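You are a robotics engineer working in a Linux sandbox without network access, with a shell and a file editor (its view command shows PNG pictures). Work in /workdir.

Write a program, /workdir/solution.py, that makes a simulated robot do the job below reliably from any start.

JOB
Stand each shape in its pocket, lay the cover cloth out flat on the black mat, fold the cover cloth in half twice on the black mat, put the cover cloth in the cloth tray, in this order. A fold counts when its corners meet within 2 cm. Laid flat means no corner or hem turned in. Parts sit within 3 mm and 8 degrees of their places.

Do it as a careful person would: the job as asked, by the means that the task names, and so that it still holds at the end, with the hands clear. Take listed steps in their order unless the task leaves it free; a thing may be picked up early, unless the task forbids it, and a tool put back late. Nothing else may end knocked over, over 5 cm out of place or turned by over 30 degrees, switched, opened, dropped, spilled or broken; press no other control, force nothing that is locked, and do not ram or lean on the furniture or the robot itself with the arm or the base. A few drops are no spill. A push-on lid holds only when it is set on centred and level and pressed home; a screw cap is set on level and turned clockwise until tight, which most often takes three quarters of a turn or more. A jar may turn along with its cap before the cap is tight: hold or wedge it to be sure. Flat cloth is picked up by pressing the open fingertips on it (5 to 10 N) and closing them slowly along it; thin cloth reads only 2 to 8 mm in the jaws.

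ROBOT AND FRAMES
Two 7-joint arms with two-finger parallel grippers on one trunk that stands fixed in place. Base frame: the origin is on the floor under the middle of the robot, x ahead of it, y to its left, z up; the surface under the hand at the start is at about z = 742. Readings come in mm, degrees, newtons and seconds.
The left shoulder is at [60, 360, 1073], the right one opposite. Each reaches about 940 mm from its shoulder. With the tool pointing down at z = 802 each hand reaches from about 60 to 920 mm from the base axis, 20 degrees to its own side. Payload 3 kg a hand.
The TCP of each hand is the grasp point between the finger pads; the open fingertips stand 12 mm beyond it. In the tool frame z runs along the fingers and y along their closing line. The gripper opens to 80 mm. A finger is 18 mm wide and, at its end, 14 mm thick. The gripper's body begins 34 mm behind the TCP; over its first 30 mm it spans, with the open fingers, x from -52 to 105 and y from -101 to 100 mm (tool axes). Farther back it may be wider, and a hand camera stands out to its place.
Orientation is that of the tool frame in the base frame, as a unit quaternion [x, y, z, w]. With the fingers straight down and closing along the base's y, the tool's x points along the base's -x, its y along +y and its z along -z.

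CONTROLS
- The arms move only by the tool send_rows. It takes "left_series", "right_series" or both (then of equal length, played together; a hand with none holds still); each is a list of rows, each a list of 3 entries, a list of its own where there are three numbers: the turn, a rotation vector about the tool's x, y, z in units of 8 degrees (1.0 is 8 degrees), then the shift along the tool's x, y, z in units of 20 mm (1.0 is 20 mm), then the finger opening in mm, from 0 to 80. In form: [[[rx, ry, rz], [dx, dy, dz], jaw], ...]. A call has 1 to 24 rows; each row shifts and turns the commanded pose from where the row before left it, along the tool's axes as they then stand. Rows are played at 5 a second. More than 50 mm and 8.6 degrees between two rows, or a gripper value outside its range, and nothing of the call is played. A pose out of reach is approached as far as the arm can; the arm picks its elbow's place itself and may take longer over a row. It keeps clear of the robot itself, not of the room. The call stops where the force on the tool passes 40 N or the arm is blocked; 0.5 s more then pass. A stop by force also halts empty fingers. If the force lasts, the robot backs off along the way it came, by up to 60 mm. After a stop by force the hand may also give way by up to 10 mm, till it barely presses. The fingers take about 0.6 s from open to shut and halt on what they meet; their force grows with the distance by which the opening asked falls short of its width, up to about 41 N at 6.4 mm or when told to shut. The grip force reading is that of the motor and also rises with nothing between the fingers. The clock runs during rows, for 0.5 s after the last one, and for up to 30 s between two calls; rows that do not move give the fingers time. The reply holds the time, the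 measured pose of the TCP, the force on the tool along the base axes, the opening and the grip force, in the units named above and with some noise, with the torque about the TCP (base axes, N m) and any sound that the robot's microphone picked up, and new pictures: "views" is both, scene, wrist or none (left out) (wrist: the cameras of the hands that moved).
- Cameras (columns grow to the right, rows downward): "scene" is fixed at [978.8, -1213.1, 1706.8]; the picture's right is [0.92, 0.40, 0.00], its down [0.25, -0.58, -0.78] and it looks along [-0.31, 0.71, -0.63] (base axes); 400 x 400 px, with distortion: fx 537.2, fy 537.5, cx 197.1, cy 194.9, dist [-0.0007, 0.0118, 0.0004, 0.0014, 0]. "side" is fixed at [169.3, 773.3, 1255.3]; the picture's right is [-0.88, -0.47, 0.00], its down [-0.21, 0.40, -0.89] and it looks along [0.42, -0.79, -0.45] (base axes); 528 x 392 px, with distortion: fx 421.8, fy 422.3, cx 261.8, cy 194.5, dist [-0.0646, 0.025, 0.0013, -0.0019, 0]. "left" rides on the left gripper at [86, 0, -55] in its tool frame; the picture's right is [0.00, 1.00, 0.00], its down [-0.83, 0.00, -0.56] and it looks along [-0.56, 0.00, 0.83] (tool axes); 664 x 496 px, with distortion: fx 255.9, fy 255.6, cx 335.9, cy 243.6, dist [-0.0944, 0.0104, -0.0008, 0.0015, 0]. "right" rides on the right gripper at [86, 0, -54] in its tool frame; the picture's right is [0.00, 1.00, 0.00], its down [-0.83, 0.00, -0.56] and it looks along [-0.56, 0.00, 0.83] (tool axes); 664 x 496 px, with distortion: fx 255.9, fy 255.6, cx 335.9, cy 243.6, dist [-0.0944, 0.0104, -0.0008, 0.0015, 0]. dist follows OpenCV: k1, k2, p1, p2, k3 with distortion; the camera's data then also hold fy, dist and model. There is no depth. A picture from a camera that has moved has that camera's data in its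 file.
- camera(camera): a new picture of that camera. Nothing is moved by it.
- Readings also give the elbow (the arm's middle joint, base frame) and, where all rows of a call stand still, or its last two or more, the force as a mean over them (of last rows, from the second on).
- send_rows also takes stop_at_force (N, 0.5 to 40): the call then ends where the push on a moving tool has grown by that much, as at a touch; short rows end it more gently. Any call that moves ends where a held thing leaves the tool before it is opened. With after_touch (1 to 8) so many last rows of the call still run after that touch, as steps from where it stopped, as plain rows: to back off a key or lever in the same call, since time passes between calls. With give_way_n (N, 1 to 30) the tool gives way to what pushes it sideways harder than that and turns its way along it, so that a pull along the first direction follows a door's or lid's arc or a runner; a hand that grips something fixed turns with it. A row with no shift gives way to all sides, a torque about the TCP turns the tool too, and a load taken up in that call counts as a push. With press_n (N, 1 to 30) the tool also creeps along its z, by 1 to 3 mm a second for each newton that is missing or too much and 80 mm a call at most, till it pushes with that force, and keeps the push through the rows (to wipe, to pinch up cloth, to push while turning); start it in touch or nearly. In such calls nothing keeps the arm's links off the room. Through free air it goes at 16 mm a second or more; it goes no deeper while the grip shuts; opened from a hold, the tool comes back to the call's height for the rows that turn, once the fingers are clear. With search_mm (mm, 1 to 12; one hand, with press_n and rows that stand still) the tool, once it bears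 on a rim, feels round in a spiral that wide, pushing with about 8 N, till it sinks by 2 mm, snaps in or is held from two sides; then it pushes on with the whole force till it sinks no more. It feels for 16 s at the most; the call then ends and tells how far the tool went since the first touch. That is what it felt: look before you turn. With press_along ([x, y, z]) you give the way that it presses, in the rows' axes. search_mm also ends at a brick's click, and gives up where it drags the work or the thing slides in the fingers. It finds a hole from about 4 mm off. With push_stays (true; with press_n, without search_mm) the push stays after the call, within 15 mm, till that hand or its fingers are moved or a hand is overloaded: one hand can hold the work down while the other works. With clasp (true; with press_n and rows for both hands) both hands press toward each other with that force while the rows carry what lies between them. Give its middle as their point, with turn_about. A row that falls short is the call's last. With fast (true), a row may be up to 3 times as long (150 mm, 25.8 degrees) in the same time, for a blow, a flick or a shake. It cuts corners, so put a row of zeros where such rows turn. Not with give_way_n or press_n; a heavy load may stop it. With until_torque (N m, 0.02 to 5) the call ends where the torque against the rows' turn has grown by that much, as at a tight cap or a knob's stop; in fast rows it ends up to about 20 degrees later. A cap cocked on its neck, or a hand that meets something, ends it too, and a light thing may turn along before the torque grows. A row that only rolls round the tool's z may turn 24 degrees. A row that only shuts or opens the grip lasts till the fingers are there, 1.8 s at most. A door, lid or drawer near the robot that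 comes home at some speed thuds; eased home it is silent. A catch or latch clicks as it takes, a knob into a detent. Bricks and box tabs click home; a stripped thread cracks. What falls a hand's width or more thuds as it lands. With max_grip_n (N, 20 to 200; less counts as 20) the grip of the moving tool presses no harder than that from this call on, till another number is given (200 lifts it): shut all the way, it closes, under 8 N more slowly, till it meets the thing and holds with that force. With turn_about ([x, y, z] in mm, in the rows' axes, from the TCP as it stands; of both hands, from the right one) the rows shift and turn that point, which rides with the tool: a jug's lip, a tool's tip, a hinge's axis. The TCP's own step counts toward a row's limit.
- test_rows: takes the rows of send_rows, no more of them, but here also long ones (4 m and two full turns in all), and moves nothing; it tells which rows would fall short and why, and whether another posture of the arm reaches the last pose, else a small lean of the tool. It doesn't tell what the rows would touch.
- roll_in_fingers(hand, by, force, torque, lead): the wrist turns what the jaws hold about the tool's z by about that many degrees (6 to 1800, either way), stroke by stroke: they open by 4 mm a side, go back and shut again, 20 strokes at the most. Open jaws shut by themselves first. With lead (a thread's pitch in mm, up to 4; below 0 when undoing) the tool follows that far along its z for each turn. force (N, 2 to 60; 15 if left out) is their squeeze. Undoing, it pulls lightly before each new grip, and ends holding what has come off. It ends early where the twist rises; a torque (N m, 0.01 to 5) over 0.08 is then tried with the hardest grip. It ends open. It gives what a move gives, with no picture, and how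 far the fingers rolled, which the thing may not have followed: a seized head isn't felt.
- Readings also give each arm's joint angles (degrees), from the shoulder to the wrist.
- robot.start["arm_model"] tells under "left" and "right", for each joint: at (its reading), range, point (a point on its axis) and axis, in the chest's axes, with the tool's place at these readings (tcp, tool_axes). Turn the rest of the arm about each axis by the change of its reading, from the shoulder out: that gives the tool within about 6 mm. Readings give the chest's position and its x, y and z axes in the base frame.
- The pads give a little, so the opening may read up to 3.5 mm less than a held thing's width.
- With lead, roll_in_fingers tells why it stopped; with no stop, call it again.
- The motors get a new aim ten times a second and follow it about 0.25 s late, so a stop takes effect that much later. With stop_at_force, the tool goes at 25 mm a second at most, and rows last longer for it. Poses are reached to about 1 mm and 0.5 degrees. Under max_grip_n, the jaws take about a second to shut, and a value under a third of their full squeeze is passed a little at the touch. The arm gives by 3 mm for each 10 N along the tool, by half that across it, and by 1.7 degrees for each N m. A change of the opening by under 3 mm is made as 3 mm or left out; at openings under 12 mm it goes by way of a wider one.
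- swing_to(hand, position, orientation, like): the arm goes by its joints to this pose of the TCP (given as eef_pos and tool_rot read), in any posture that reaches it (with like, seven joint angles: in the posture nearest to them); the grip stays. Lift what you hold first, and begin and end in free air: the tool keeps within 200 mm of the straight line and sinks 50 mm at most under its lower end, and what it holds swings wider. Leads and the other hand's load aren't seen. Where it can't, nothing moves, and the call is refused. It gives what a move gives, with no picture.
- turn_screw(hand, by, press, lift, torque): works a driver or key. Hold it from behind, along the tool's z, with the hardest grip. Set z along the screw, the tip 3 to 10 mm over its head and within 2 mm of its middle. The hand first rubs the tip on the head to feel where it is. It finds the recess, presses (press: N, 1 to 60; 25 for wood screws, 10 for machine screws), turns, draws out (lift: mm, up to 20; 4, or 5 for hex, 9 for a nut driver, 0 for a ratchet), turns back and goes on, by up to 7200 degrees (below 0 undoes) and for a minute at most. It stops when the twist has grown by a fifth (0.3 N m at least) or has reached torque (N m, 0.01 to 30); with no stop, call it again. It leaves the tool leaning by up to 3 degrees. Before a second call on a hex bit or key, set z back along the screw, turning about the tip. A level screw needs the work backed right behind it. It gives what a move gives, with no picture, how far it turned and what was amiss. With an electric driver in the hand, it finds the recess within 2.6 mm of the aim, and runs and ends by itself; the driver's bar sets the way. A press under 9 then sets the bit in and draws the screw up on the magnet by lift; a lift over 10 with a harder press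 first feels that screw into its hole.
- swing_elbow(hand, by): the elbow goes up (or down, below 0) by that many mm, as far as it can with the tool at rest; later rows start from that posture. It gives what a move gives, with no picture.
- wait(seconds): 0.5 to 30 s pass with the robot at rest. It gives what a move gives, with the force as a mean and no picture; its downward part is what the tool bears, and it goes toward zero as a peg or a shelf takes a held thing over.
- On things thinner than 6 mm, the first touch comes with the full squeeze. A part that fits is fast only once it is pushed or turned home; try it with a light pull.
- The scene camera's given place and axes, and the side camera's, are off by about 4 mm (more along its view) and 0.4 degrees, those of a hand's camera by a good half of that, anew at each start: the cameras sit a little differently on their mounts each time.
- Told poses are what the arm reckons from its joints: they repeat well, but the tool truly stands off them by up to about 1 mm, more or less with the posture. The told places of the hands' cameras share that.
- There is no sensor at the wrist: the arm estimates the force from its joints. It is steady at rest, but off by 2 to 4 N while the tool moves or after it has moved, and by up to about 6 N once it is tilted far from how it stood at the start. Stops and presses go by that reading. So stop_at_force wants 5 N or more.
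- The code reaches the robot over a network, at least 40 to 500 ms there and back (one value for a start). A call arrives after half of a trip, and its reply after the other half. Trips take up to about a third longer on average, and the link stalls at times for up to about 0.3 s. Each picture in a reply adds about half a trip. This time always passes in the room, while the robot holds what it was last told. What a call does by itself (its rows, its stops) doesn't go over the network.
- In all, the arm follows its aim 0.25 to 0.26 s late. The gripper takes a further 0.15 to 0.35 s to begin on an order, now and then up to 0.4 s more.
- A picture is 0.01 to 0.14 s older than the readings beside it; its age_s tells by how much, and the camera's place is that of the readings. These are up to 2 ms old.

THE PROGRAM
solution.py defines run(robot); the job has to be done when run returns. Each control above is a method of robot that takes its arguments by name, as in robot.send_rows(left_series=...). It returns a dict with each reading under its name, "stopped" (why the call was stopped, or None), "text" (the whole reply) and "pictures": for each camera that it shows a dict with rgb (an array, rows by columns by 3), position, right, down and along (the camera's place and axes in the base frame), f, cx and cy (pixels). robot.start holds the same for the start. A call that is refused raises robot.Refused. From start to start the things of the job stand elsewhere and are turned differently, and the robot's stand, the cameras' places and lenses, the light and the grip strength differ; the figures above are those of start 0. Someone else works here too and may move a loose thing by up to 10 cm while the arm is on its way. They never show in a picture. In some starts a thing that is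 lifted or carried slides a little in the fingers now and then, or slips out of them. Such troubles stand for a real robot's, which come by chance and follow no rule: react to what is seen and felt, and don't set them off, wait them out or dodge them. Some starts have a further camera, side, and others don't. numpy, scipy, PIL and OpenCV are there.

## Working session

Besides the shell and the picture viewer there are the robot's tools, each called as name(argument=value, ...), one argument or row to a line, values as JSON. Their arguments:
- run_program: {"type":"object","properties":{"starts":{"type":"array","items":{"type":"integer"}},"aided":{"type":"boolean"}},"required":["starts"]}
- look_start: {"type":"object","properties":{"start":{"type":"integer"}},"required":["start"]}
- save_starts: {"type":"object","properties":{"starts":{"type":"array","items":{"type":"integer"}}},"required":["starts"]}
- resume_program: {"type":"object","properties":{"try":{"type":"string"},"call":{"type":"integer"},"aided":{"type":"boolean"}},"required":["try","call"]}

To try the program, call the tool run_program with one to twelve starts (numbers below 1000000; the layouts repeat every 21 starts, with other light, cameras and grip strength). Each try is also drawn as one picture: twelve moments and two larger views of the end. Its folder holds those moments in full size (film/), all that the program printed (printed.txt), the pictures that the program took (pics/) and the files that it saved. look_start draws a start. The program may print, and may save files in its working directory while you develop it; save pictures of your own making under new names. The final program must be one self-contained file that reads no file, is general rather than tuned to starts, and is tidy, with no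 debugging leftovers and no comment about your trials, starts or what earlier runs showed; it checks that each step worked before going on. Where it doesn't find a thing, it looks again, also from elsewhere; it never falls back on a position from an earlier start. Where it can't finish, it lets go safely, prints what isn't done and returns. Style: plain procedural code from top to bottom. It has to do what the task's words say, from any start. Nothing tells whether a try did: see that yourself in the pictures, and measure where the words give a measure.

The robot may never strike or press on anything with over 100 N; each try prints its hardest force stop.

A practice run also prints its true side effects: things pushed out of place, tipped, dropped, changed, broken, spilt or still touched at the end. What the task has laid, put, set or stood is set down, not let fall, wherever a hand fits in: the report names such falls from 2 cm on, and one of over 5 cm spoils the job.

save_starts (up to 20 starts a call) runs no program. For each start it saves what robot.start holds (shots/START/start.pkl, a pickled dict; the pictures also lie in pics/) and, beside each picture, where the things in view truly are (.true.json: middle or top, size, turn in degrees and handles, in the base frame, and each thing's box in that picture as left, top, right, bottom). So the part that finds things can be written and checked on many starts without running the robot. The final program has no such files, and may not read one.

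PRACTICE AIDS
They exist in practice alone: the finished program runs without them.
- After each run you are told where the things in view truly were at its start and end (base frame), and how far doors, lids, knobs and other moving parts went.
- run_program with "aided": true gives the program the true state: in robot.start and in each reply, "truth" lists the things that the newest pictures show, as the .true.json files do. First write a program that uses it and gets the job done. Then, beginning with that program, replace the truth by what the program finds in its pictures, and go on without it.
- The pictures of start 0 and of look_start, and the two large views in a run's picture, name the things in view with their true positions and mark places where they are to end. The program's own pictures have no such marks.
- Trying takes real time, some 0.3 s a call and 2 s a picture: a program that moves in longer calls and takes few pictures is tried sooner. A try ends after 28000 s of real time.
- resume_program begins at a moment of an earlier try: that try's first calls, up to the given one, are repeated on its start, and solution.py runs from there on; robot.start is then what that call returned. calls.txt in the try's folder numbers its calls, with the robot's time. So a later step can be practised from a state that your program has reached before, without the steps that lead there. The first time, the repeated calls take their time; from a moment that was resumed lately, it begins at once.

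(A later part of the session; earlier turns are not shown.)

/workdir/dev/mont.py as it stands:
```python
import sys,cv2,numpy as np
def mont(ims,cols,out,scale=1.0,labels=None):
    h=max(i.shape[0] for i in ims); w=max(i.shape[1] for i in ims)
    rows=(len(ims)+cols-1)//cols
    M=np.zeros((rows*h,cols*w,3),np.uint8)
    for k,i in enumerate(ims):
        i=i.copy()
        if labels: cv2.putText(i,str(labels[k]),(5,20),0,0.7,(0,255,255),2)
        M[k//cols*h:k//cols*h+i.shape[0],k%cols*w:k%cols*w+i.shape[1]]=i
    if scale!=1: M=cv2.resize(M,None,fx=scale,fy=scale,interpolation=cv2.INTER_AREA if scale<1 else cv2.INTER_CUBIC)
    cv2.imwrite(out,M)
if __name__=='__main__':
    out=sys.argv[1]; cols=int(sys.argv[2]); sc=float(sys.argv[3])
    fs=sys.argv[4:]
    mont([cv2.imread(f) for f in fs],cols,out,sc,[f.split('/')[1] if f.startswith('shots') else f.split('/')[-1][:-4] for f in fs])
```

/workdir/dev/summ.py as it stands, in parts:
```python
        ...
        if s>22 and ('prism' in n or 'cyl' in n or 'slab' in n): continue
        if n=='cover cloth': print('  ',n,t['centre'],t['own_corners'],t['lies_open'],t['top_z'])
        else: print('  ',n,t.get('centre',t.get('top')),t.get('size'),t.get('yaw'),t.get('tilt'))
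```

View /workdir/out/m1.png

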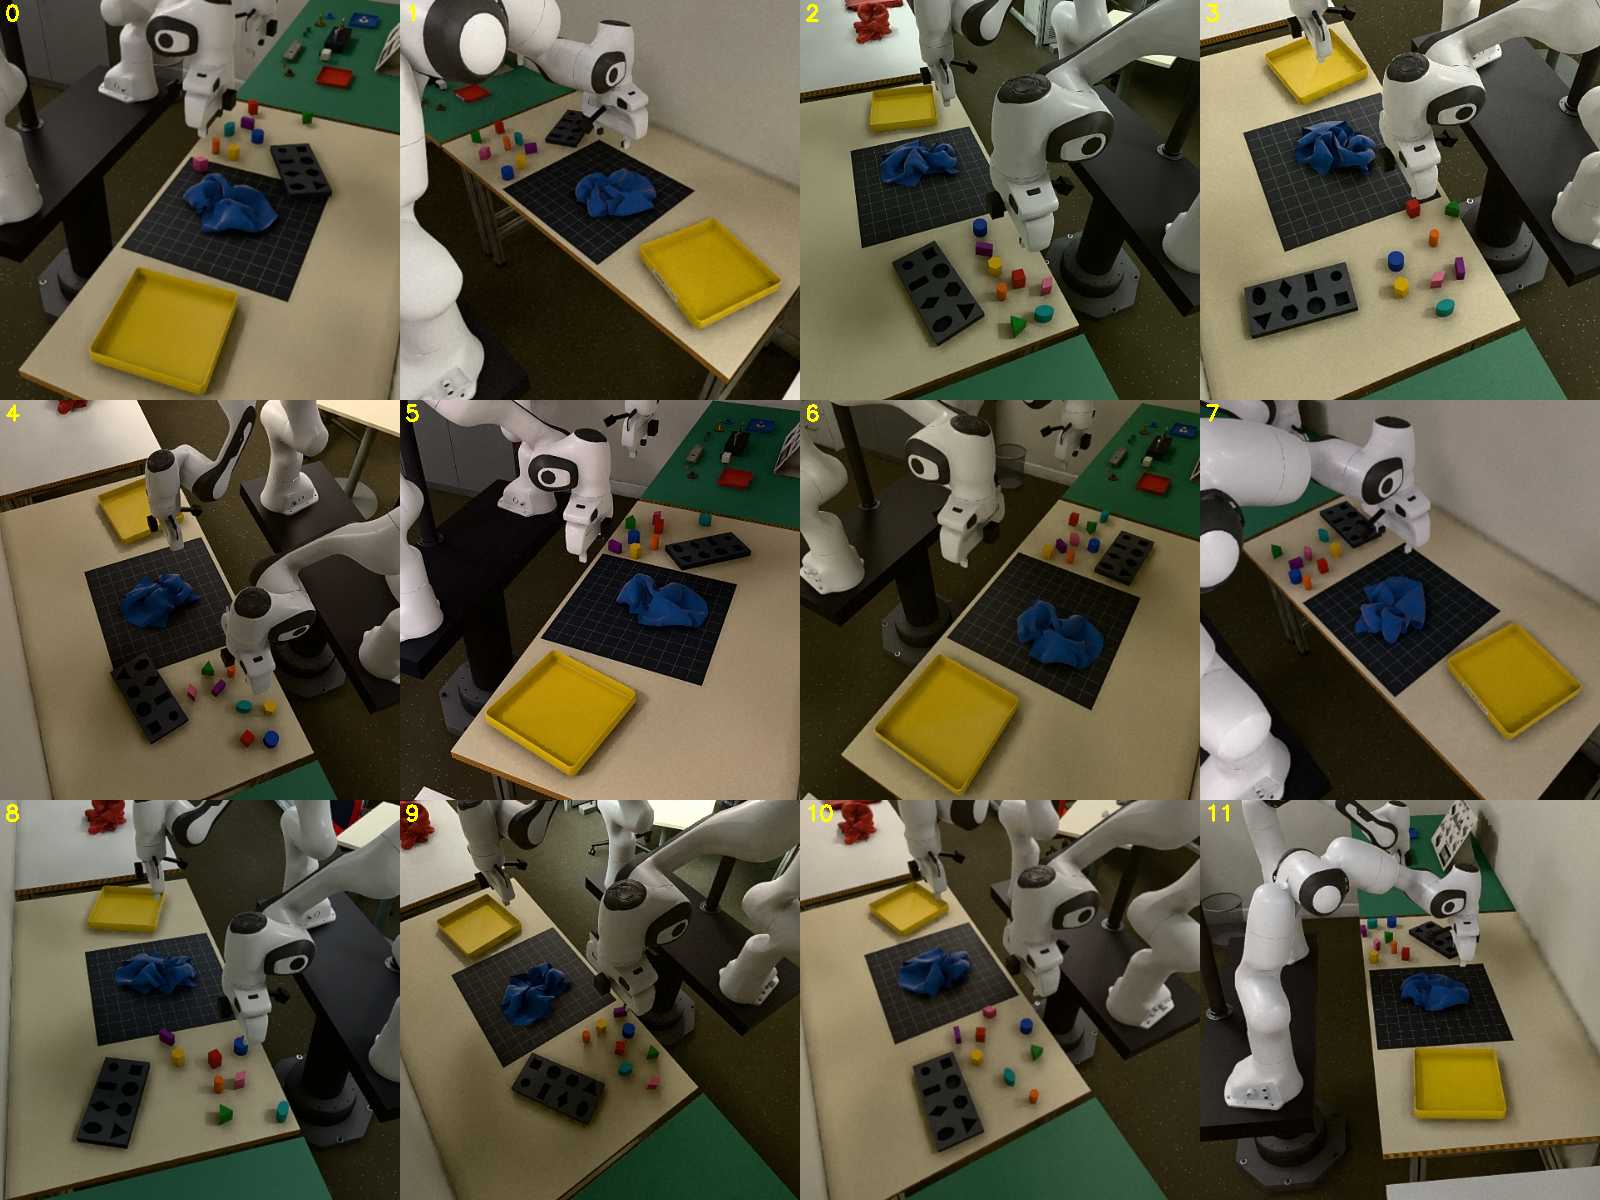

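View /workdir/out/m2.png

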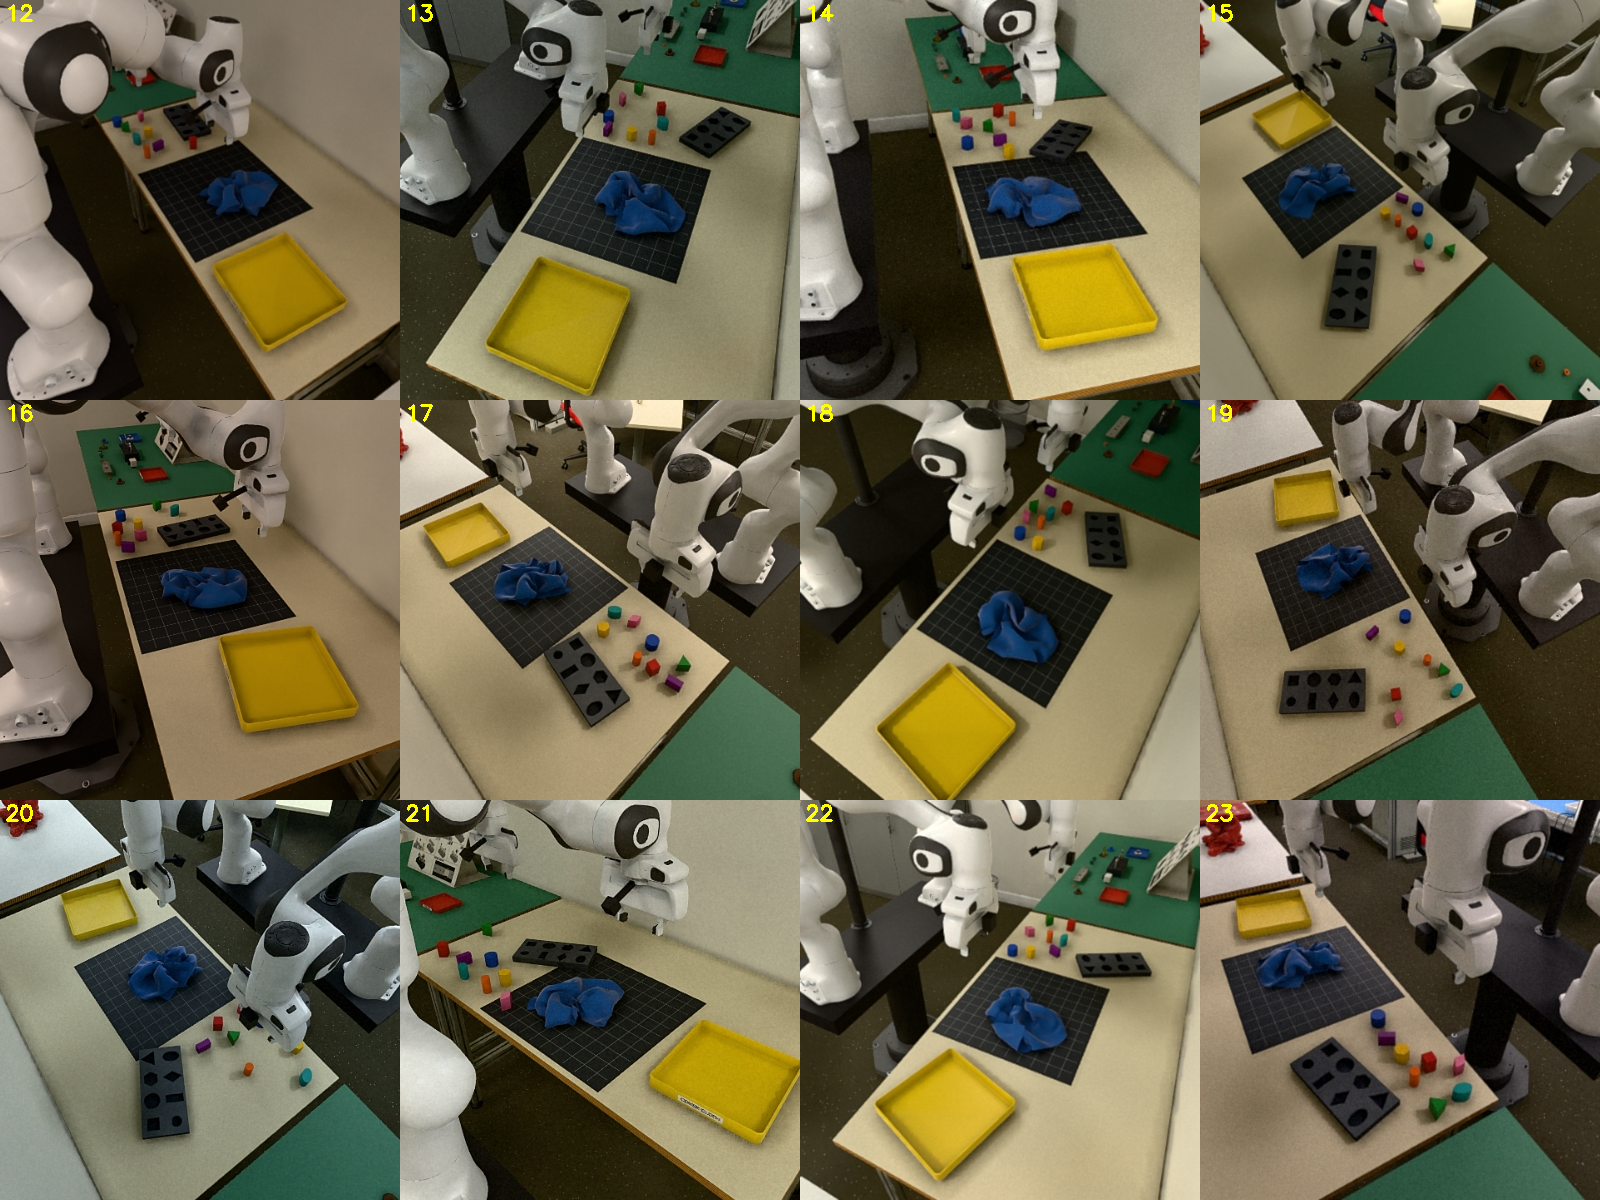

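```bash
cd /workdir; grep -E "start|board|cloth|mat" out/summ.txt | sed 's/\.0\b//g' | awk '/== start/{printf "\n%s %s ", $3, ($7=="\047side\047]"?"S":"-"); next}{printf "%s |", $0}' | sed 's/\[248, 124, 20\]//; s/\[436, 436\] -90 None//; s/   / /g; s/cover cloth//; s/shape //; s/black //; s/cloth tray/tray/; s/\[250, 250, 35\]//' | head -26; python3 - <<'E'
import json,glob,numpy as np
P=[];dm=[]
for s in range(21):
    th={}
    for f in glob.glob(f'shots/{s}/pics/*.true.json'):
        for t in json.load(open(f))['things']: th[t['name']]=t
    p=np.array([t['centre'] for n,t in th.items() if 'prism' in n or 'cyl' in n or 'slab' in n])
    P+=list(p)
    d=np.linalg.norm(p[:,None,:2]-p[None,:,:2],axis=2)+np.eye(len(p))*999
    dm.append(round(d.min()))
    print(s,len(p),set(t['tilt'] for n,t in th.items() if 'tilt' in t),end='; ')
P=np.array(P);print(P.min(0),P.max(0),dm)
E
```

```text
0 S  board [741, 105, 751]  -60 1 |  [594, -132, 762] [[491, -52, 745], [531, -189, 743], [580, -170, 776], [683, -46, 750]] 0.29 814 | mat [630, -170, 742]  | tray [631, -571, 744] [244, 244] -85 None |
1 S  board [876, 182, 750]  -151 0 |  [682, -222, 762] [[623, -106, 745], [589, -262, 743], [719, -285, 788], [757, -219, 743]] 0.29 807 | mat [680, -170, 742]  | tray [641, -596, 757]  -108 0 |
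2 S  board [736, 241, 750]  104 0 |  [670, -238, 763] [[564, -150, 746], [592, -306, 743], [686, -263, 796], [719, -133, 745]] 0.29 807 | mat [680, -170, 742]  | tray [675, -579, 757]  -98 0 |
3 S  board [800, 294, 750]  -6 0 |  [560, -111, 763] [[511, 2, 743], [482, -145, 758], [596, -145, 792], [633, -44, 743]] 0.23 804 | mat [580, -70, 742]  | tray [510, -473, 757]  -79 0 |
4 S  board [776, 224, 751]  -78 1 |  [628, -87, 763] [[503, -56, 743], [588, -166, 743], [630, -120, 788], [655, 22, 743]] 0.25 813 | mat [630, -70, 742]  | tray [579, -492, 757]  -82 0 |
5 S  board [726, 286, 750]  -138 0 |  [652, -38, 763] [[544, 43, 750], [596, -104, 743], [652, -55, 793], [719, 68, 743]] 0.28 809 | mat [630, -70, 742]  | tray [572, -492, 757]  -102 0 |
6 S  board [847, 209, 750]  -93 0 |  [770, -223, 764] [[659, -143, 749], [703, -300, 743], [764, -249, 793], [856, -133, 745]] 0.27 809 | mat [730, -170, 742]  | tray [661, -587, 757]  -92 0 |
7 S  board [762, 213, 750]  -96 0 |  [591, -222, 763] [[461, -207, 743], [570, -308, 743], [590, -229, 788], [593, -80, 743]] 0.3 810 | mat [630, -220, 742]  | tray [677, -607, 744] [244, 244] -100 None |
8 S  board [824, 298, 750]  67 0 |  [614, -155, 762] [[509, -75, 744], [550, -220, 743], [609, -170, 782], [681, -75, 744]] 0.27 810 | mat [630, -120, 742]  | tray [665, -544, 757]  -110 0 |
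9 S  board [791, 302, 750]  121 0 |  [673, -42, 763] [[542, -13, 752], [644, -115, 743], [698, -39, 797], [692, 82, 743]] 0.28 810 | mat [680, -70, 742]  | tray [708, -458, 757]  -81 0 |
10 S  board [717, 381, 750]  87 0 |  [564, -75, 762] [[487, 4, 743], [483, -103, 744], [565, -98, 793], [671, -4, 745]] 0.29 813 | mat [580, -70, 742]  | tray [559, -477, 744] [244, 244] -71 None |
11 S  board [661, 377, 750]  123 0 |  [569, 25, 762] [[495, 122, 743], [507, -31, 744], [576, 17, 790], [635, 124, 743]] 0.25 803 | mat [580, -20, 742]  | tray [579, -415, 757]  -96 0 |
12 S  board [723, 368, 750]  -94 0 |  [667, -122, 763] [[551, -58, 749], [630, -185, 744], [656, -141, 796], [719, -9, 743]] 0.26 814 | mat [630, -70, 742]  | tray [557, -464, 757]  -91 0 |
13 S  board [776, 190, 750]  66 0 |  [619, -231, 762] [[520, -147, 746], [559, -299, 743], [606, -269, 775], [685, -139, 745]] 0.28 810 | mat [580, -220, 742]  | tray [580, -637, 744] [244, 244] -91 None |
14 S  board [790, 168, 751]  49 1 |  [584, -146, 763] [[481, -56, 745], [514, -197, 744], [591, -162, 778], [657, -61, 743]] 0.27 807 | mat [630, -120, 742]  | tray [598, -512, 757]  -91 0 |
15 S  board [827, 224, 750]  45 0 |  [698, -160, 763] [[597, -58, 743], [614, -195, 743], [712, -189, 796], [802, -64, 743]] 0.29 801 | mat [680, -170, 742]  | tray [587, -536, 757]  -89 0 |
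16 S  board [573, 254, 750]  -174 0 |  [481, -91, 761] [[381, 17, 743], [420, -133, 743], [511, -112, 789], [568, -6, 743]] 0.28 797 | mat [480, -70, 742]  | tray [555, -467, 757]  -99 0 |
17 S  board [736, 289, 750]  81 0 |  [625, -83, 763] [[554, 23, 743], [542, -123, 743], [654, -129, 804], [714, -27, 744]] 0.28 804 | mat [630, -70, 742]  | tray [679, -461, 757]  -95 0 |
18 S  board [677, 302, 750]  -61 0 |  [592, -175, 762] [[482, -107, 750], [526, -240, 743], [588, -206, 789], [663, -82, 743]] 0.28 810 | mat [580, -120, 742]  | tray [618, -526, 744] [244, 244] -100 None |
19 S  board [847, 318, 750]  155 0 |  [637, -84, 762] [[532, -11, 743], [577, -154, 743], [665, -109, 792], [737, 19, 744]] 0.3 804 | mat [680, -70, 742]  | tray [630, -466, 744] [244, 244] -104 None |
20 S  board [832, 270, 751]  -119 0 |  [592, -76, 761] [[480, -13, 743], [530, -155, 744], [594, -105, 785], [654, 27, 743]] 0.27 805 | mat [630, -70, 742]  | tray [645, -489, 744] [244, 244] -102 None |
21 S  board [741, 105, 751]  -60 1 |  [594, -132, 762] [[491, -52, 745], [531, -189, 743], [580, -170, 776], [683, -46, 750]] 0.29 814 | mat [630, -170, 742]  | tray [631, -571, 757]  -85 0 |
22 S  board [876, 182, 750]  -151 0 |  [682, -222, 762] [[623, -106, 745], [589, -262, 743], [719, -285, 788], [757, -219, 743]] 0.29 807 | mat [680, -170, 742]  | tray [641, -596, 757]  -108 0 |
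23 S  board [736, 241, 750]  104 0 |  [670, -238, 763] [[564, -150, 746], [592, -306, 743], [686, -263, 796], [719, -133, 745]] 0.29 807 | mat [680, -170, 742]  | tray [675, -579, 744] [244, 244] -98 None |
24 S  board [800, 294, 750]  -6 0 |  [560, -111, 763] [[511, 2, 743], [481, -145, 758], [596, -145, 792], [633, -44, 743]] 0.23 804 | mat [580, -70, 742]  | tray [510, -473, 744] [244, 244] -79 None |
0 8 {0, 1}; 1 8 {0}; 2 8 {0}; 3 8 {0}; 4 8 {0, 1}; 5 8 {0}; 6 8 {0}; 7 8 {0}; 8 8 {0}; 9 8 {0}; 10 8 {0}; 11 8 {0}; 12 8 {0}; 13 8 {0}; 14 8 {0, 1, 3}; 15 8 {0}; 16 8 {0}; 17 8 {0}; 18 8 {0}; 19 8 {0}; 20 8 {0}; [289.  -1. 758.] [735. 520. 765.] [62, 57, 56, 64, 64, 64, 63, 57, 61, 63, 72, 61, 63, 70, 77, 54, 62, 49, 62, 62, 68]
```

```bash
cd /workdir; python3 dev/mont.py out/m1.png 3 1 $(for i in 1 2 3 4 5 6; do echo shots/$i/pics/000_right.png; done)
```

```text
(no output)
```

View /workdir/out/m1.png

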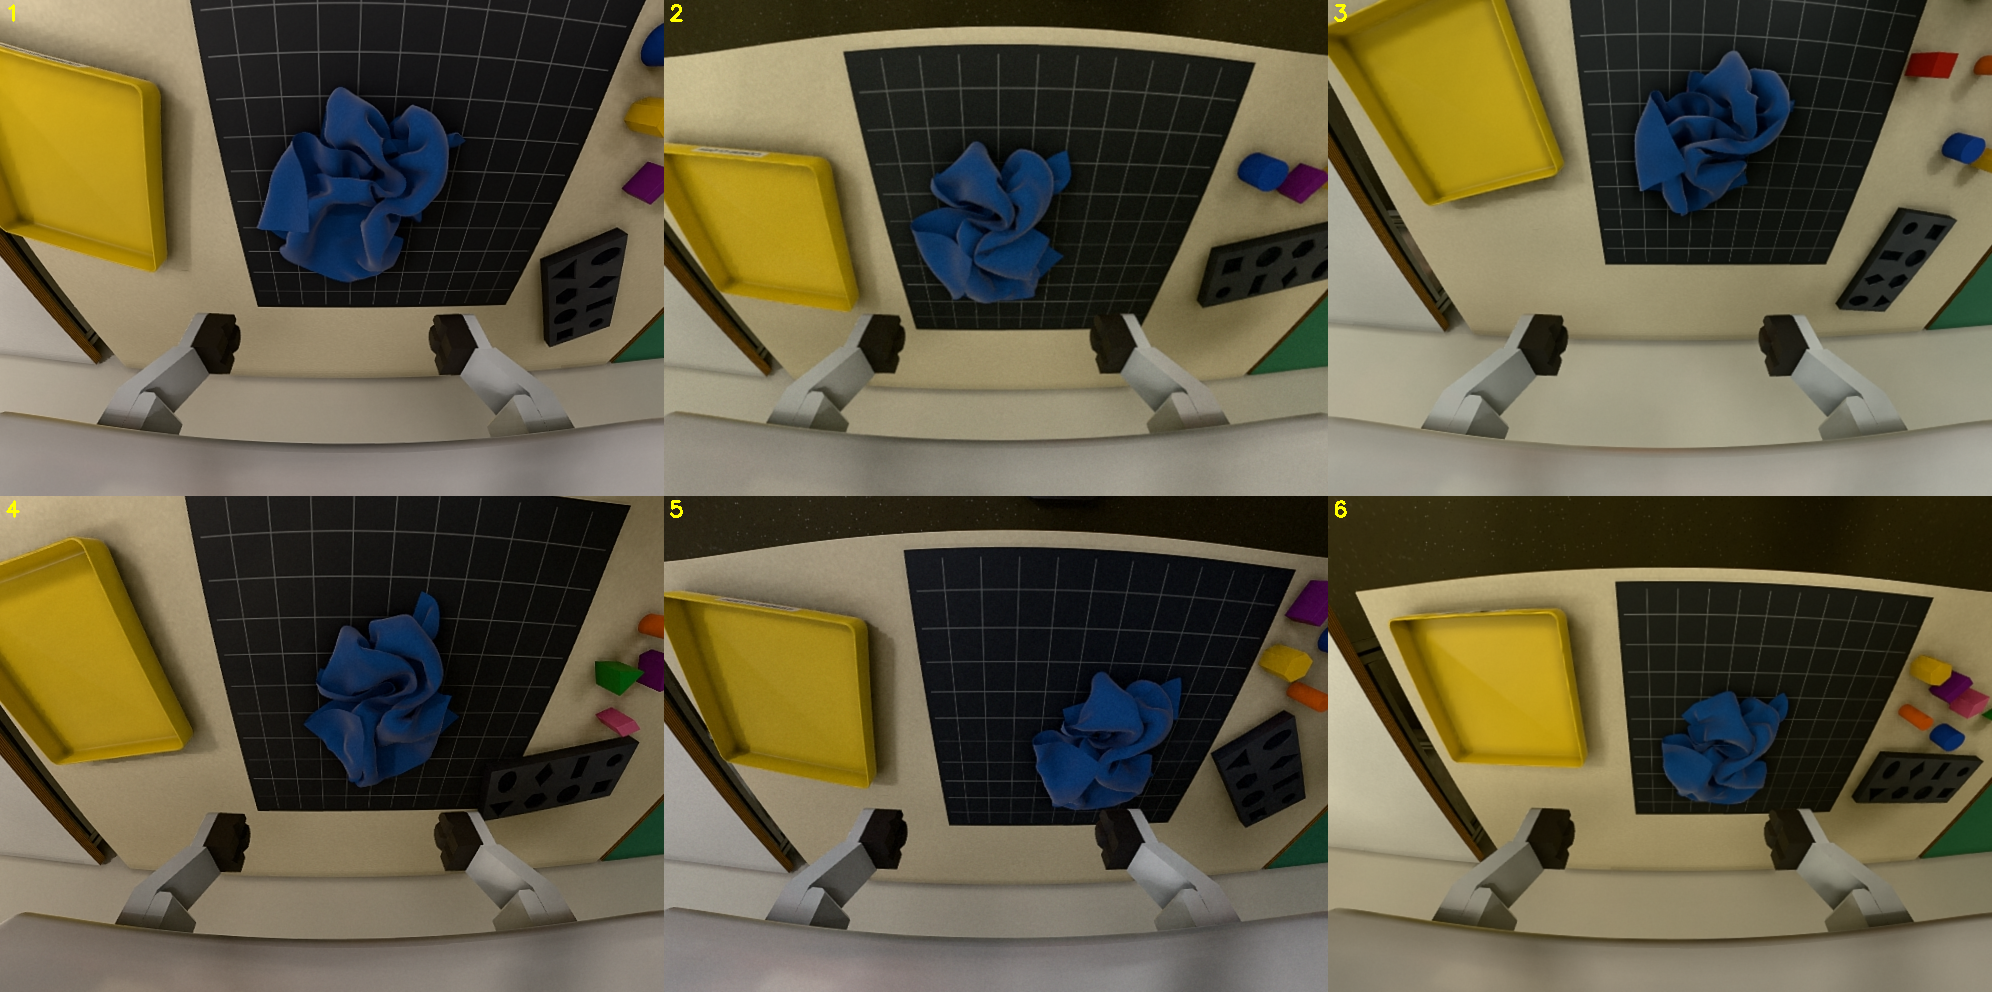

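```bash
cd /workdir; cat > dev/base0.py <<'E'
import time, pickle
import numpy as np
import cv2
from scipy.spatial.transform import Rotation as Rot

S = {}
def note(reply):
    for k, v in reply.items():
        if k != 'pictures':
            S[k] = v
    return reply
def pose(hand):
    return np.array(S[hand + '_eef_pos'], float), Rot.from_quat(S[hand + '_tool_rot']).as_matrix()
def rz(a): return Rot.from_euler('z', a, degrees=True).as_matrix()
def ry(a): return Rot.from_euler('y', a, degrees=True).as_matrix()
def rx(a): return Rot.from_euler('x', a, degrees=True).as_matrix()
DOWN = np.diag([-1.0, 1.0, -1.0])
def down(yaw=0.0, tilt=0.0):
    return rz(yaw) @ ry(-tilt) @ DOWN
JAW = {'left': 80.0, 'right': 80.0}
def rows_for(p, R, poses):
    rows = []
    for q, Q, j in poses:
        rv = Rot.from_matrix(R.T @ Q).as_rotvec(degrees=True)
        rows.append([(rv / 8).tolist(), (R.T @ (q - p) / 20).tolist(), float(j)])
        p, R = q, Q
    return rows
def move(robot, goals, step=40.0, turn=8.0, **kw):
    n = 1
    full = {}
    for h, g in goals.items():
        p, R = pose(h)
        q = p if g[0] is None else np.array(g[0], float)
        Q = R if len(g) < 2 or g[1] is None else g[1]
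        j = JAW[h] if len(g) < 3 or g[2] is None else g[2]
        rv = Rot.from_matrix(R.T @ Q).as_rotvec()
        n = max(n, int(np.ceil(np.linalg.norm(q - p) / step)), int(np.ceil(np.degrees(np.linalg.norm(rv)) / turn)))
        full[h] = (p, R, q, rv, j)
    series = {}
    for h, (p, R, q, rv, j) in full.items():
        series[h] = rows_for(p, R, [(p + (q - p) * k / n, R @ Rot.from_rotvec(rv * k / n).as_matrix(), j) for k in range(1, n + 1)])
        JAW[h] = j
    for a in range(0, n, 24):
        r = note(robot.send_rows(**{h + '_series': s[a:a + 24] for h, s in series.items()}, **kw))
        if r['stopped']:
            print('stopped', r['stopped']); break
    for h, (p, R, q, rv, j) in full.items():
        print('  mv', h, np.round(q, 1), 'err', np.round(pose(h)[0] - q, 1), 'F', S[h + '_wrist_force'], 'w', S[h + '_grip_width'], 't', S['t'], 'wall', round(time.time() - T0, 1))
    return r
def jaws(robot, hand, seq, **kw):
    hands = [hand] if isinstance(hand, str) else hand
    r = note(robot.send_rows(**{h + '_series': [[[0, 0, 0], [0, 0, 0], float(j)] for j in seq] for h in hands}, **kw))
    for h in hands:
        JAW[h] = seq[-1]
        print('  jaw', h, S[h + '_eef_pos'], 'F', S[h + '_wrist_force'], 'w', S[h + '_grip_width'], S[h + '_grip_force'], r['stopped'], 't', S['t'], 'wall', round(time.time() - T0, 1))
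    return r
def snap(robot, cam):
    r = note(robot.camera(camera=cam))
    return r['pictures'][cam]
def truth(name):
    for t in S.get('truth', []) if isinstance(S.get('truth'), list) else S['truth']['things']:
        if t['name'] == name: return t
T0 = time.time()
E
cat > dev/e1.py <<'E'
def run(robot):
    note(robot.start)
    print(type(S['truth']), str(S['truth'])[:300])
    b = np.array(truth('shape board')['centre'])
    c = truth('cover cloth'); print(c)
    r = move(robot, {'left': ([b[0] - 40, b[1], 900], down(0, -20))})
    print(r['text']); print(list(r.keys()))
    snap(robot, 'left'); print(S['text'], time.time() - T0)
    move(robot, {'left': ([b[0] + 30, b[1], 830], down(0, -30))})
    snap(robot, 'left')
    move(robot, {'left': ([560, 260, 900], down(0, -30))})
    snap(robot, 'left')
    cc = np.array(c['centre'])
    move(robot, {'right': ([cc[0] + 30, cc[1], 900], down(0, -30)), 'left': ([500, 350, 1000], down())})
    snap(robot, 'right')
    k = np.array(c['own_corners'][0])
    d = cc[:2] - k[:2]; d /= np.linalg.norm(d)
    yaw = np.degrees(np.arctan2(d[1], d[0]))
    g = k[:2] + 12 * d
    move(robot, {'right': ([g[0], g[1], 830], down(yaw), 40)})
    snap(robot, 'right')
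    move(robot, {'right': ([g[0], g[1], 765],)})
    move(robot, {'right': ([g[0], g[1], 745],)}, step=3, stop_at_force=6)
    jaws(robot, 'right', [40, 40, 34, 28, 22, 16, 10, 0, 0], press_n=6)
    snap(robot, 'right')
    move(robot, {'right': ([g[0], g[1], 900],)})
    snap(robot, 'right'); print(truth('cover cloth'))
    move(robot, {'right': ([600, -150, 1250], down(0))})
    snap(robot, 'right'); print(truth('cover cloth'))
    snap(robot, 'scene'); snap(robot, 'side'); snap(robot, 'left'); print(truth('cover cloth'))
E
cat dev/base0.py dev/e1.py > solution.py
```

```text
(no output)
```

run_program(
  starts=[2],
  aided=true,
)

```text
start 2: the program ran to its end; ended at 27 s after 21 calls; force stops 0; side effects: cover cloth is still touched; picture: runs/003_start2/film.png
truly, at the start (base frame, mm): shape board middle [736.0, 241.0, 750.0], turned 104.0 degrees; square prism middle [538.0, 293.0, 762.0], turned 84.0 degrees; thick cylinder middle [577.0, 105.0, 758.0], turned 131.0 degrees; hexagonal prism middle [581.0, 240.0, 761.0], turned -102.0 degrees; triangular prism middle [580.0, 401.0, 760.0], turned 83.0 degrees; thin cylinder middle [590.0, 313.0, 765.0], turned -20.0 degrees; flat slab middle [589.0, 178.0, 758.0], turned -120.0 degrees; diamond prism middle [480.0, 333.0, 760.0], turned 120.0 degrees; oval prism middle [517.0, 395.0, 759.0], turned 76.0 degrees; cover cloth middle [670.0, -238.0, 763.0], its own corners [[564.0, -150.0, 746.0], [592.0, -306.0, 743.0], [686.0, -263.0, 796.0], [719.0, -133.0, 745.0]], 29% lying open; black mat top [680.0, -170.0, 742.0], turned -90.0 degrees; cloth tray top [675.0, -579.0, 744.0], turned -98.0 degrees; cloth tray middle [675.0, -579.0, 757.0], turned -98.0 degrees
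truly, at the end (base frame, mm): shape board middle [736.0, 241.0, 750.0], turned 104.0 degrees; square prism middle [538.0, 293.0, 762.0], turned 84.0 degrees; thick cylinder middle [577.0, 105.0, 758.0], turned 131.0 degrees; hexagonal prism middle [581.0, 240.0, 761.0], turned -102.0 degrees; triangular prism middle [580.0, 401.0, 760.0], turned 83.0 degrees; thin cylinder middle [590.0, 313.0, 765.0], turned -20.0 degrees; flat slab middle [589.0, 178.0, 758.0], turned -120.0 degrees; diamond prism middle [480.0, 333.0, 760.0], turned 120.0 degrees; oval prism middle [517.0, 395.0, 759.0], turned 76.0 degrees; cover cloth middle [634.0, -148.0, 1026.0], its own corners [[595.0, -148.0, 1248.0], [578.0, -102.0, 955.0], [620.0, -121.0, 792.0], [600.0, -89.0, 924.0]], 8% lying open; black mat top [680.0, -170.0, 742.0], turned -90.0 degrees; cloth tray top [675.0, -579.0, 744.0], turned -98.0 degrees
text', 't', 'left_eef_pos', 'left_tool_rot', 'left_wrist_force', 'left_wrist_torque', 'left_grip_width', 'left_grip_force', 'left_joint angles', 'left_elbow', 'right_eef_pos', 'right_tool_rot', 'right_wrist_force', 'right_wrist_torque', 'right_grip_width', 'right_grip_force', 'right_joint angles', 'right_elbow', "left joints allow a turn about the tool's z of", 'chest position', 'chest axes', 'truth', 'pictures']
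taken 2.6131160259246826
  mv left [766. 241. 830.] err [-14.8   0.1  13.7] F [0.7, -2.0, -3.1] w 80.1 t 3.3 wall 4.0
  mv left [560. 260. 900.] err [-0.2  0.9  0.7] F [-0.4, -0.8, -0.9] w 80.1 t 5.9 wall 7.1
  mv right [ 700. -238.  900.] err [ 0.2 -1.1  1.6] F [-0.8, 1.9, -2.3] w 80.1 t 8.2 wall 10.2
  mv left [ 500.  350. 1000.] err [ 0.8 -0.1 -0.4] F [-1.5, -1.3, -2.7] w 80.1 t 8.2 wall 10.2
  mv right [ 573.2 -157.7  830. ] err [-0.1 -0.  -2.1] F [-0.4, 1.7, -0.6] w 40.0 t 11.1 wall 13.4
  mv right [ 573.2 -157.7  765. ] err [0.8 0.6 0.7] F [-0.2, 1.6, 0.3] w 40.0 t 12.2 wall 16.2
stopped stopped in row 5 (right hand): the force on the tool changed by as much as was asked; the commanded pose now lies on the row's line, as far along as the tool got
  mv right [ 573.2 -157.7  745. ] err [ 1.  -0.1 10.6] F [-1.3, 0.7, 0.4] w 40.0 t 13.9 wall 20.4
  jaw right [574.6, -157.3, 755.4] F [-0.2, 1.6, 5.5] w 2.0 16.5 None t 21.5 wall 38.0
  mv right [ 573.2 -157.7  900. ] err [-1.   0.4 -2.8] F [-0.5, 1.3, -0.6] w 2.0 t 23.0 wall 45.4
{'name': 'cover cloth', 'centre': [661.0, -233.0, 777.0], 'corners': [[586.0, -311.0, 743.0], [800.0, -300.0, 747.0], [794.0, -167.0, 747.0], [539.0, -172.0, 801.0]], 'top_z': 894.0, 'own_corners': [[566.0, -153.0, 894.0], [586.0, -311.0, 743.0], [684.0, -262.0, 793.0], [721.0, -131.0, 745.0]], 'lies_open': 0.32}
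  mv right [ 600. -150. 1250.] err [2.1 1.8 0.4] F [-0.4, 1.0, -1.4] w 2.0 t 26.3 wall 57.9
{'name': 'cover cloth', 'centre': [637.0, -150.0, 1027.0], 'corners': [[721.0, -167.0, 892.0], [713.0, -112.0, 913.0], [587.0, -97.0, 956.0], [584.0, -214.0, 926.0]], 'top_z': 1248.0, 'own_corners': [[595.0, -148.0, 1248.0], [587.0, -97.0, 956.0], [617.0, -137.0, 791.0], [607.0, -94.0, 922.0]], 'lies_open': 0.08}
{'name': 'cover cloth', 'centre': [634.0, -147.0, 1026.0], 'corners': [[701.0, -185.0, 889.0], [704.0, -120.0, 916.0], [578.0, -98.0, 956.0], [588.0, -215.0, 910.0]], 'top_z': 1248.0, 'own_corners': [[595.0, -148.0, 1248.0], [578.0, -98.0, 956.0], [618.0, -121.0, 792.0], [599.0, -87.0, 924.0]], 'lies_open': 0.09}
```

```bash
cd /workdir; ls runs runs/003_start2 runs/003_start2/pics; head -c 2500 runs/003_start2/printed.txt; cut -c1-200 runs/003_start2/calls.txt; python3 dev/mont.py out/m1.png 3 1 $(ls runs/003_start2/pics/*.png | grep -v 000_ | head -9)
```

```text
runs:
003_start2

runs/003_start2:
calls.txt
film
film.png
pics
printed.txt
solution.py

runs/003_start2/pics:
000_left.json
000_left.png
000_right.json
000_right.png
000_scene.json
000_scene.png
000_side.json
000_side.png
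002_left.json
002_left.png
004_left.json
004_left.png
007_left.json
007_left.png
009_right.json
009_right.png
012_right.json
012_right.png
017_right.json
017_right.png
019_right.json
019_right.png
021_right.json
021_right.png
022_scene.json
022_scene.png
023_side.json
023_side.png
024_left.json
024_left.png
<class 'list'> [{'name': 'shape board', 'centre': [736.0, 241.0, 750.0], 'size': [248.0, 124.0, 20.0], 'yaw': 104.0, 'tilt': 0, 'foot_top_z': [740.0, 760.0]}, {'name': 'square prism', 'centre': [538.0, 293.0, 762.0], 'size': [28.0, 28.0, 45.0], 'yaw': 84.0, 'tilt': 0, 'foot_top_z': [740.0, 785.0]}, {'name': 'thick
{'name': 'cover cloth', 'centre': [670.0, -238.0, 763.0], 'corners': [[592.0, -306.0, 743.0], [799.0, -301.0, 746.0], [794.0, -170.0, 749.0], [564.0, -150.0, 746.0]], 'top_z': 807.0, 'own_corners': [[564.0, -150.0, 746.0], [592.0, -306.0, 743.0], [686.0, -263.0, 796.0], [719.0, -133.0, 745.0]], 'lies_open': 0.29}
  mv left [696. 241. 900.] err [ 0.  -0.7  0.2] F [1.4, -2.5, -2.6] w 80.1 t 1.6 wall 1.3
t: 1.6
left_eef_pos: [696.0, 240.3, 900.2]
left_tool_rot: [-0.001, 0.985, 0.002, -0.173]
left_wrist_force: [1.4, -2.5, -2.6]
left_wrist_torque: [0.31, 0.26, 0.04]
left_grip_width: 80.1
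left_grip_force: 0.0
left_joint angles: [7.1, 40.0, 3.5, 82.7, 1.1, 77.0, 9.8]
left_elbow: [324.1, 321.8, 1262.0]
right_eef_pos: [576.5, -230.1, 993.4]
right_tool_rot: [0.0, 1.0, 0.0, 0.001]
right_wrist_force: [0.3, 0.5, 0.0]
right_wrist_torque: [-0.03, -0.04, 0.04]
right_grip_width: 80.1
right_grip_force: 0.0
right_joint angles: [9.1, 2.8, 5.1, 127.3, -0.4, 49.8, 14.4]
right_elbow: [154.9, -337.0, 1385.0]
left joints allow a turn about the tool's z of: [240.0, -120.0]
chest position: [-0.3, -0.1, 1073.0]
chest axes: [[1.0, 0.0, 0.0003], [0.0, 1.0, 0.0001], [-0.0003, -0.0001, 1.0]]
['stopped', 'text', 't', 'left_eef_pos', 'left_tool_rot', 'left_wrist_force', 'left_wrist_torque', 'left_grip_width', 'left_grip_force', 'left_joint angles', 'left_elbow', 'right_eef_pos', 'right_tool_rot', 'right_wrist_force', 'right_wrist_torque', 'right_grip_width', 'right_grip_force', 'right_joint angles', 'right_elbow', "left joints allow a turn about the tool's z of", 'chest position', 'chest axes', 'truth', 'pictures']
taken 2.6131160259246826
  mv left [766. 241. 830.] err [-14.8   0.1  13.7] F [0.7, -2.0, -3.1] w 80.1 t 3.3 wall 4.0
  mv left [560. 260. 900.] err [-0.2  0.9  0.7] F [-0.4, -0.8, -0.9] w 80.1 t 5.9 wall 7.1
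  mv right [ 700. -238.  900.] err [ 0.2 -1.1  1.6] F [-0.8, 1.9, -2.3] w 80.1 t 8.2 wall 10.2
  mv left [ 500.  350. 1000.] err [ 0.8 -0.1 -0.4] F [-1.5, -1.3, -2.7] w 80.1 t 8.2 wall 10.2
  mv right [ 573.2 -157.7  830. ] err [-0.1 -0.  -2.1] F [-0.4, 1.7, -0.6] w 40.0 t 11.1 wall 13.4
  mv right [ 573.2 -157.7  765. ] err [0.8 0.6 0.7] F [-0.2, 1.6, 0.3] w 40.01 1.6 s send_rows
2 1.7 s camera
3 3.3 s send_rows
4 3.4 s camera
5 5.9 s send_rows
6 6.0 s camera
7 8.2 s send_rows
8 8.3 s camera
9 11.1 s send_rows
10 11.2 s camera
11 12.2 s send_rows
12 13.9 s send_rows
13 21.5 s send_rows
14 21.6 s camera
15 23.0 s send_rows
16 23.1 s camera
17 26.3 s send_rows
18 26.4 s camera
19 26.5 s camera
20 26.7 s camera
21 26.8 s camera
```

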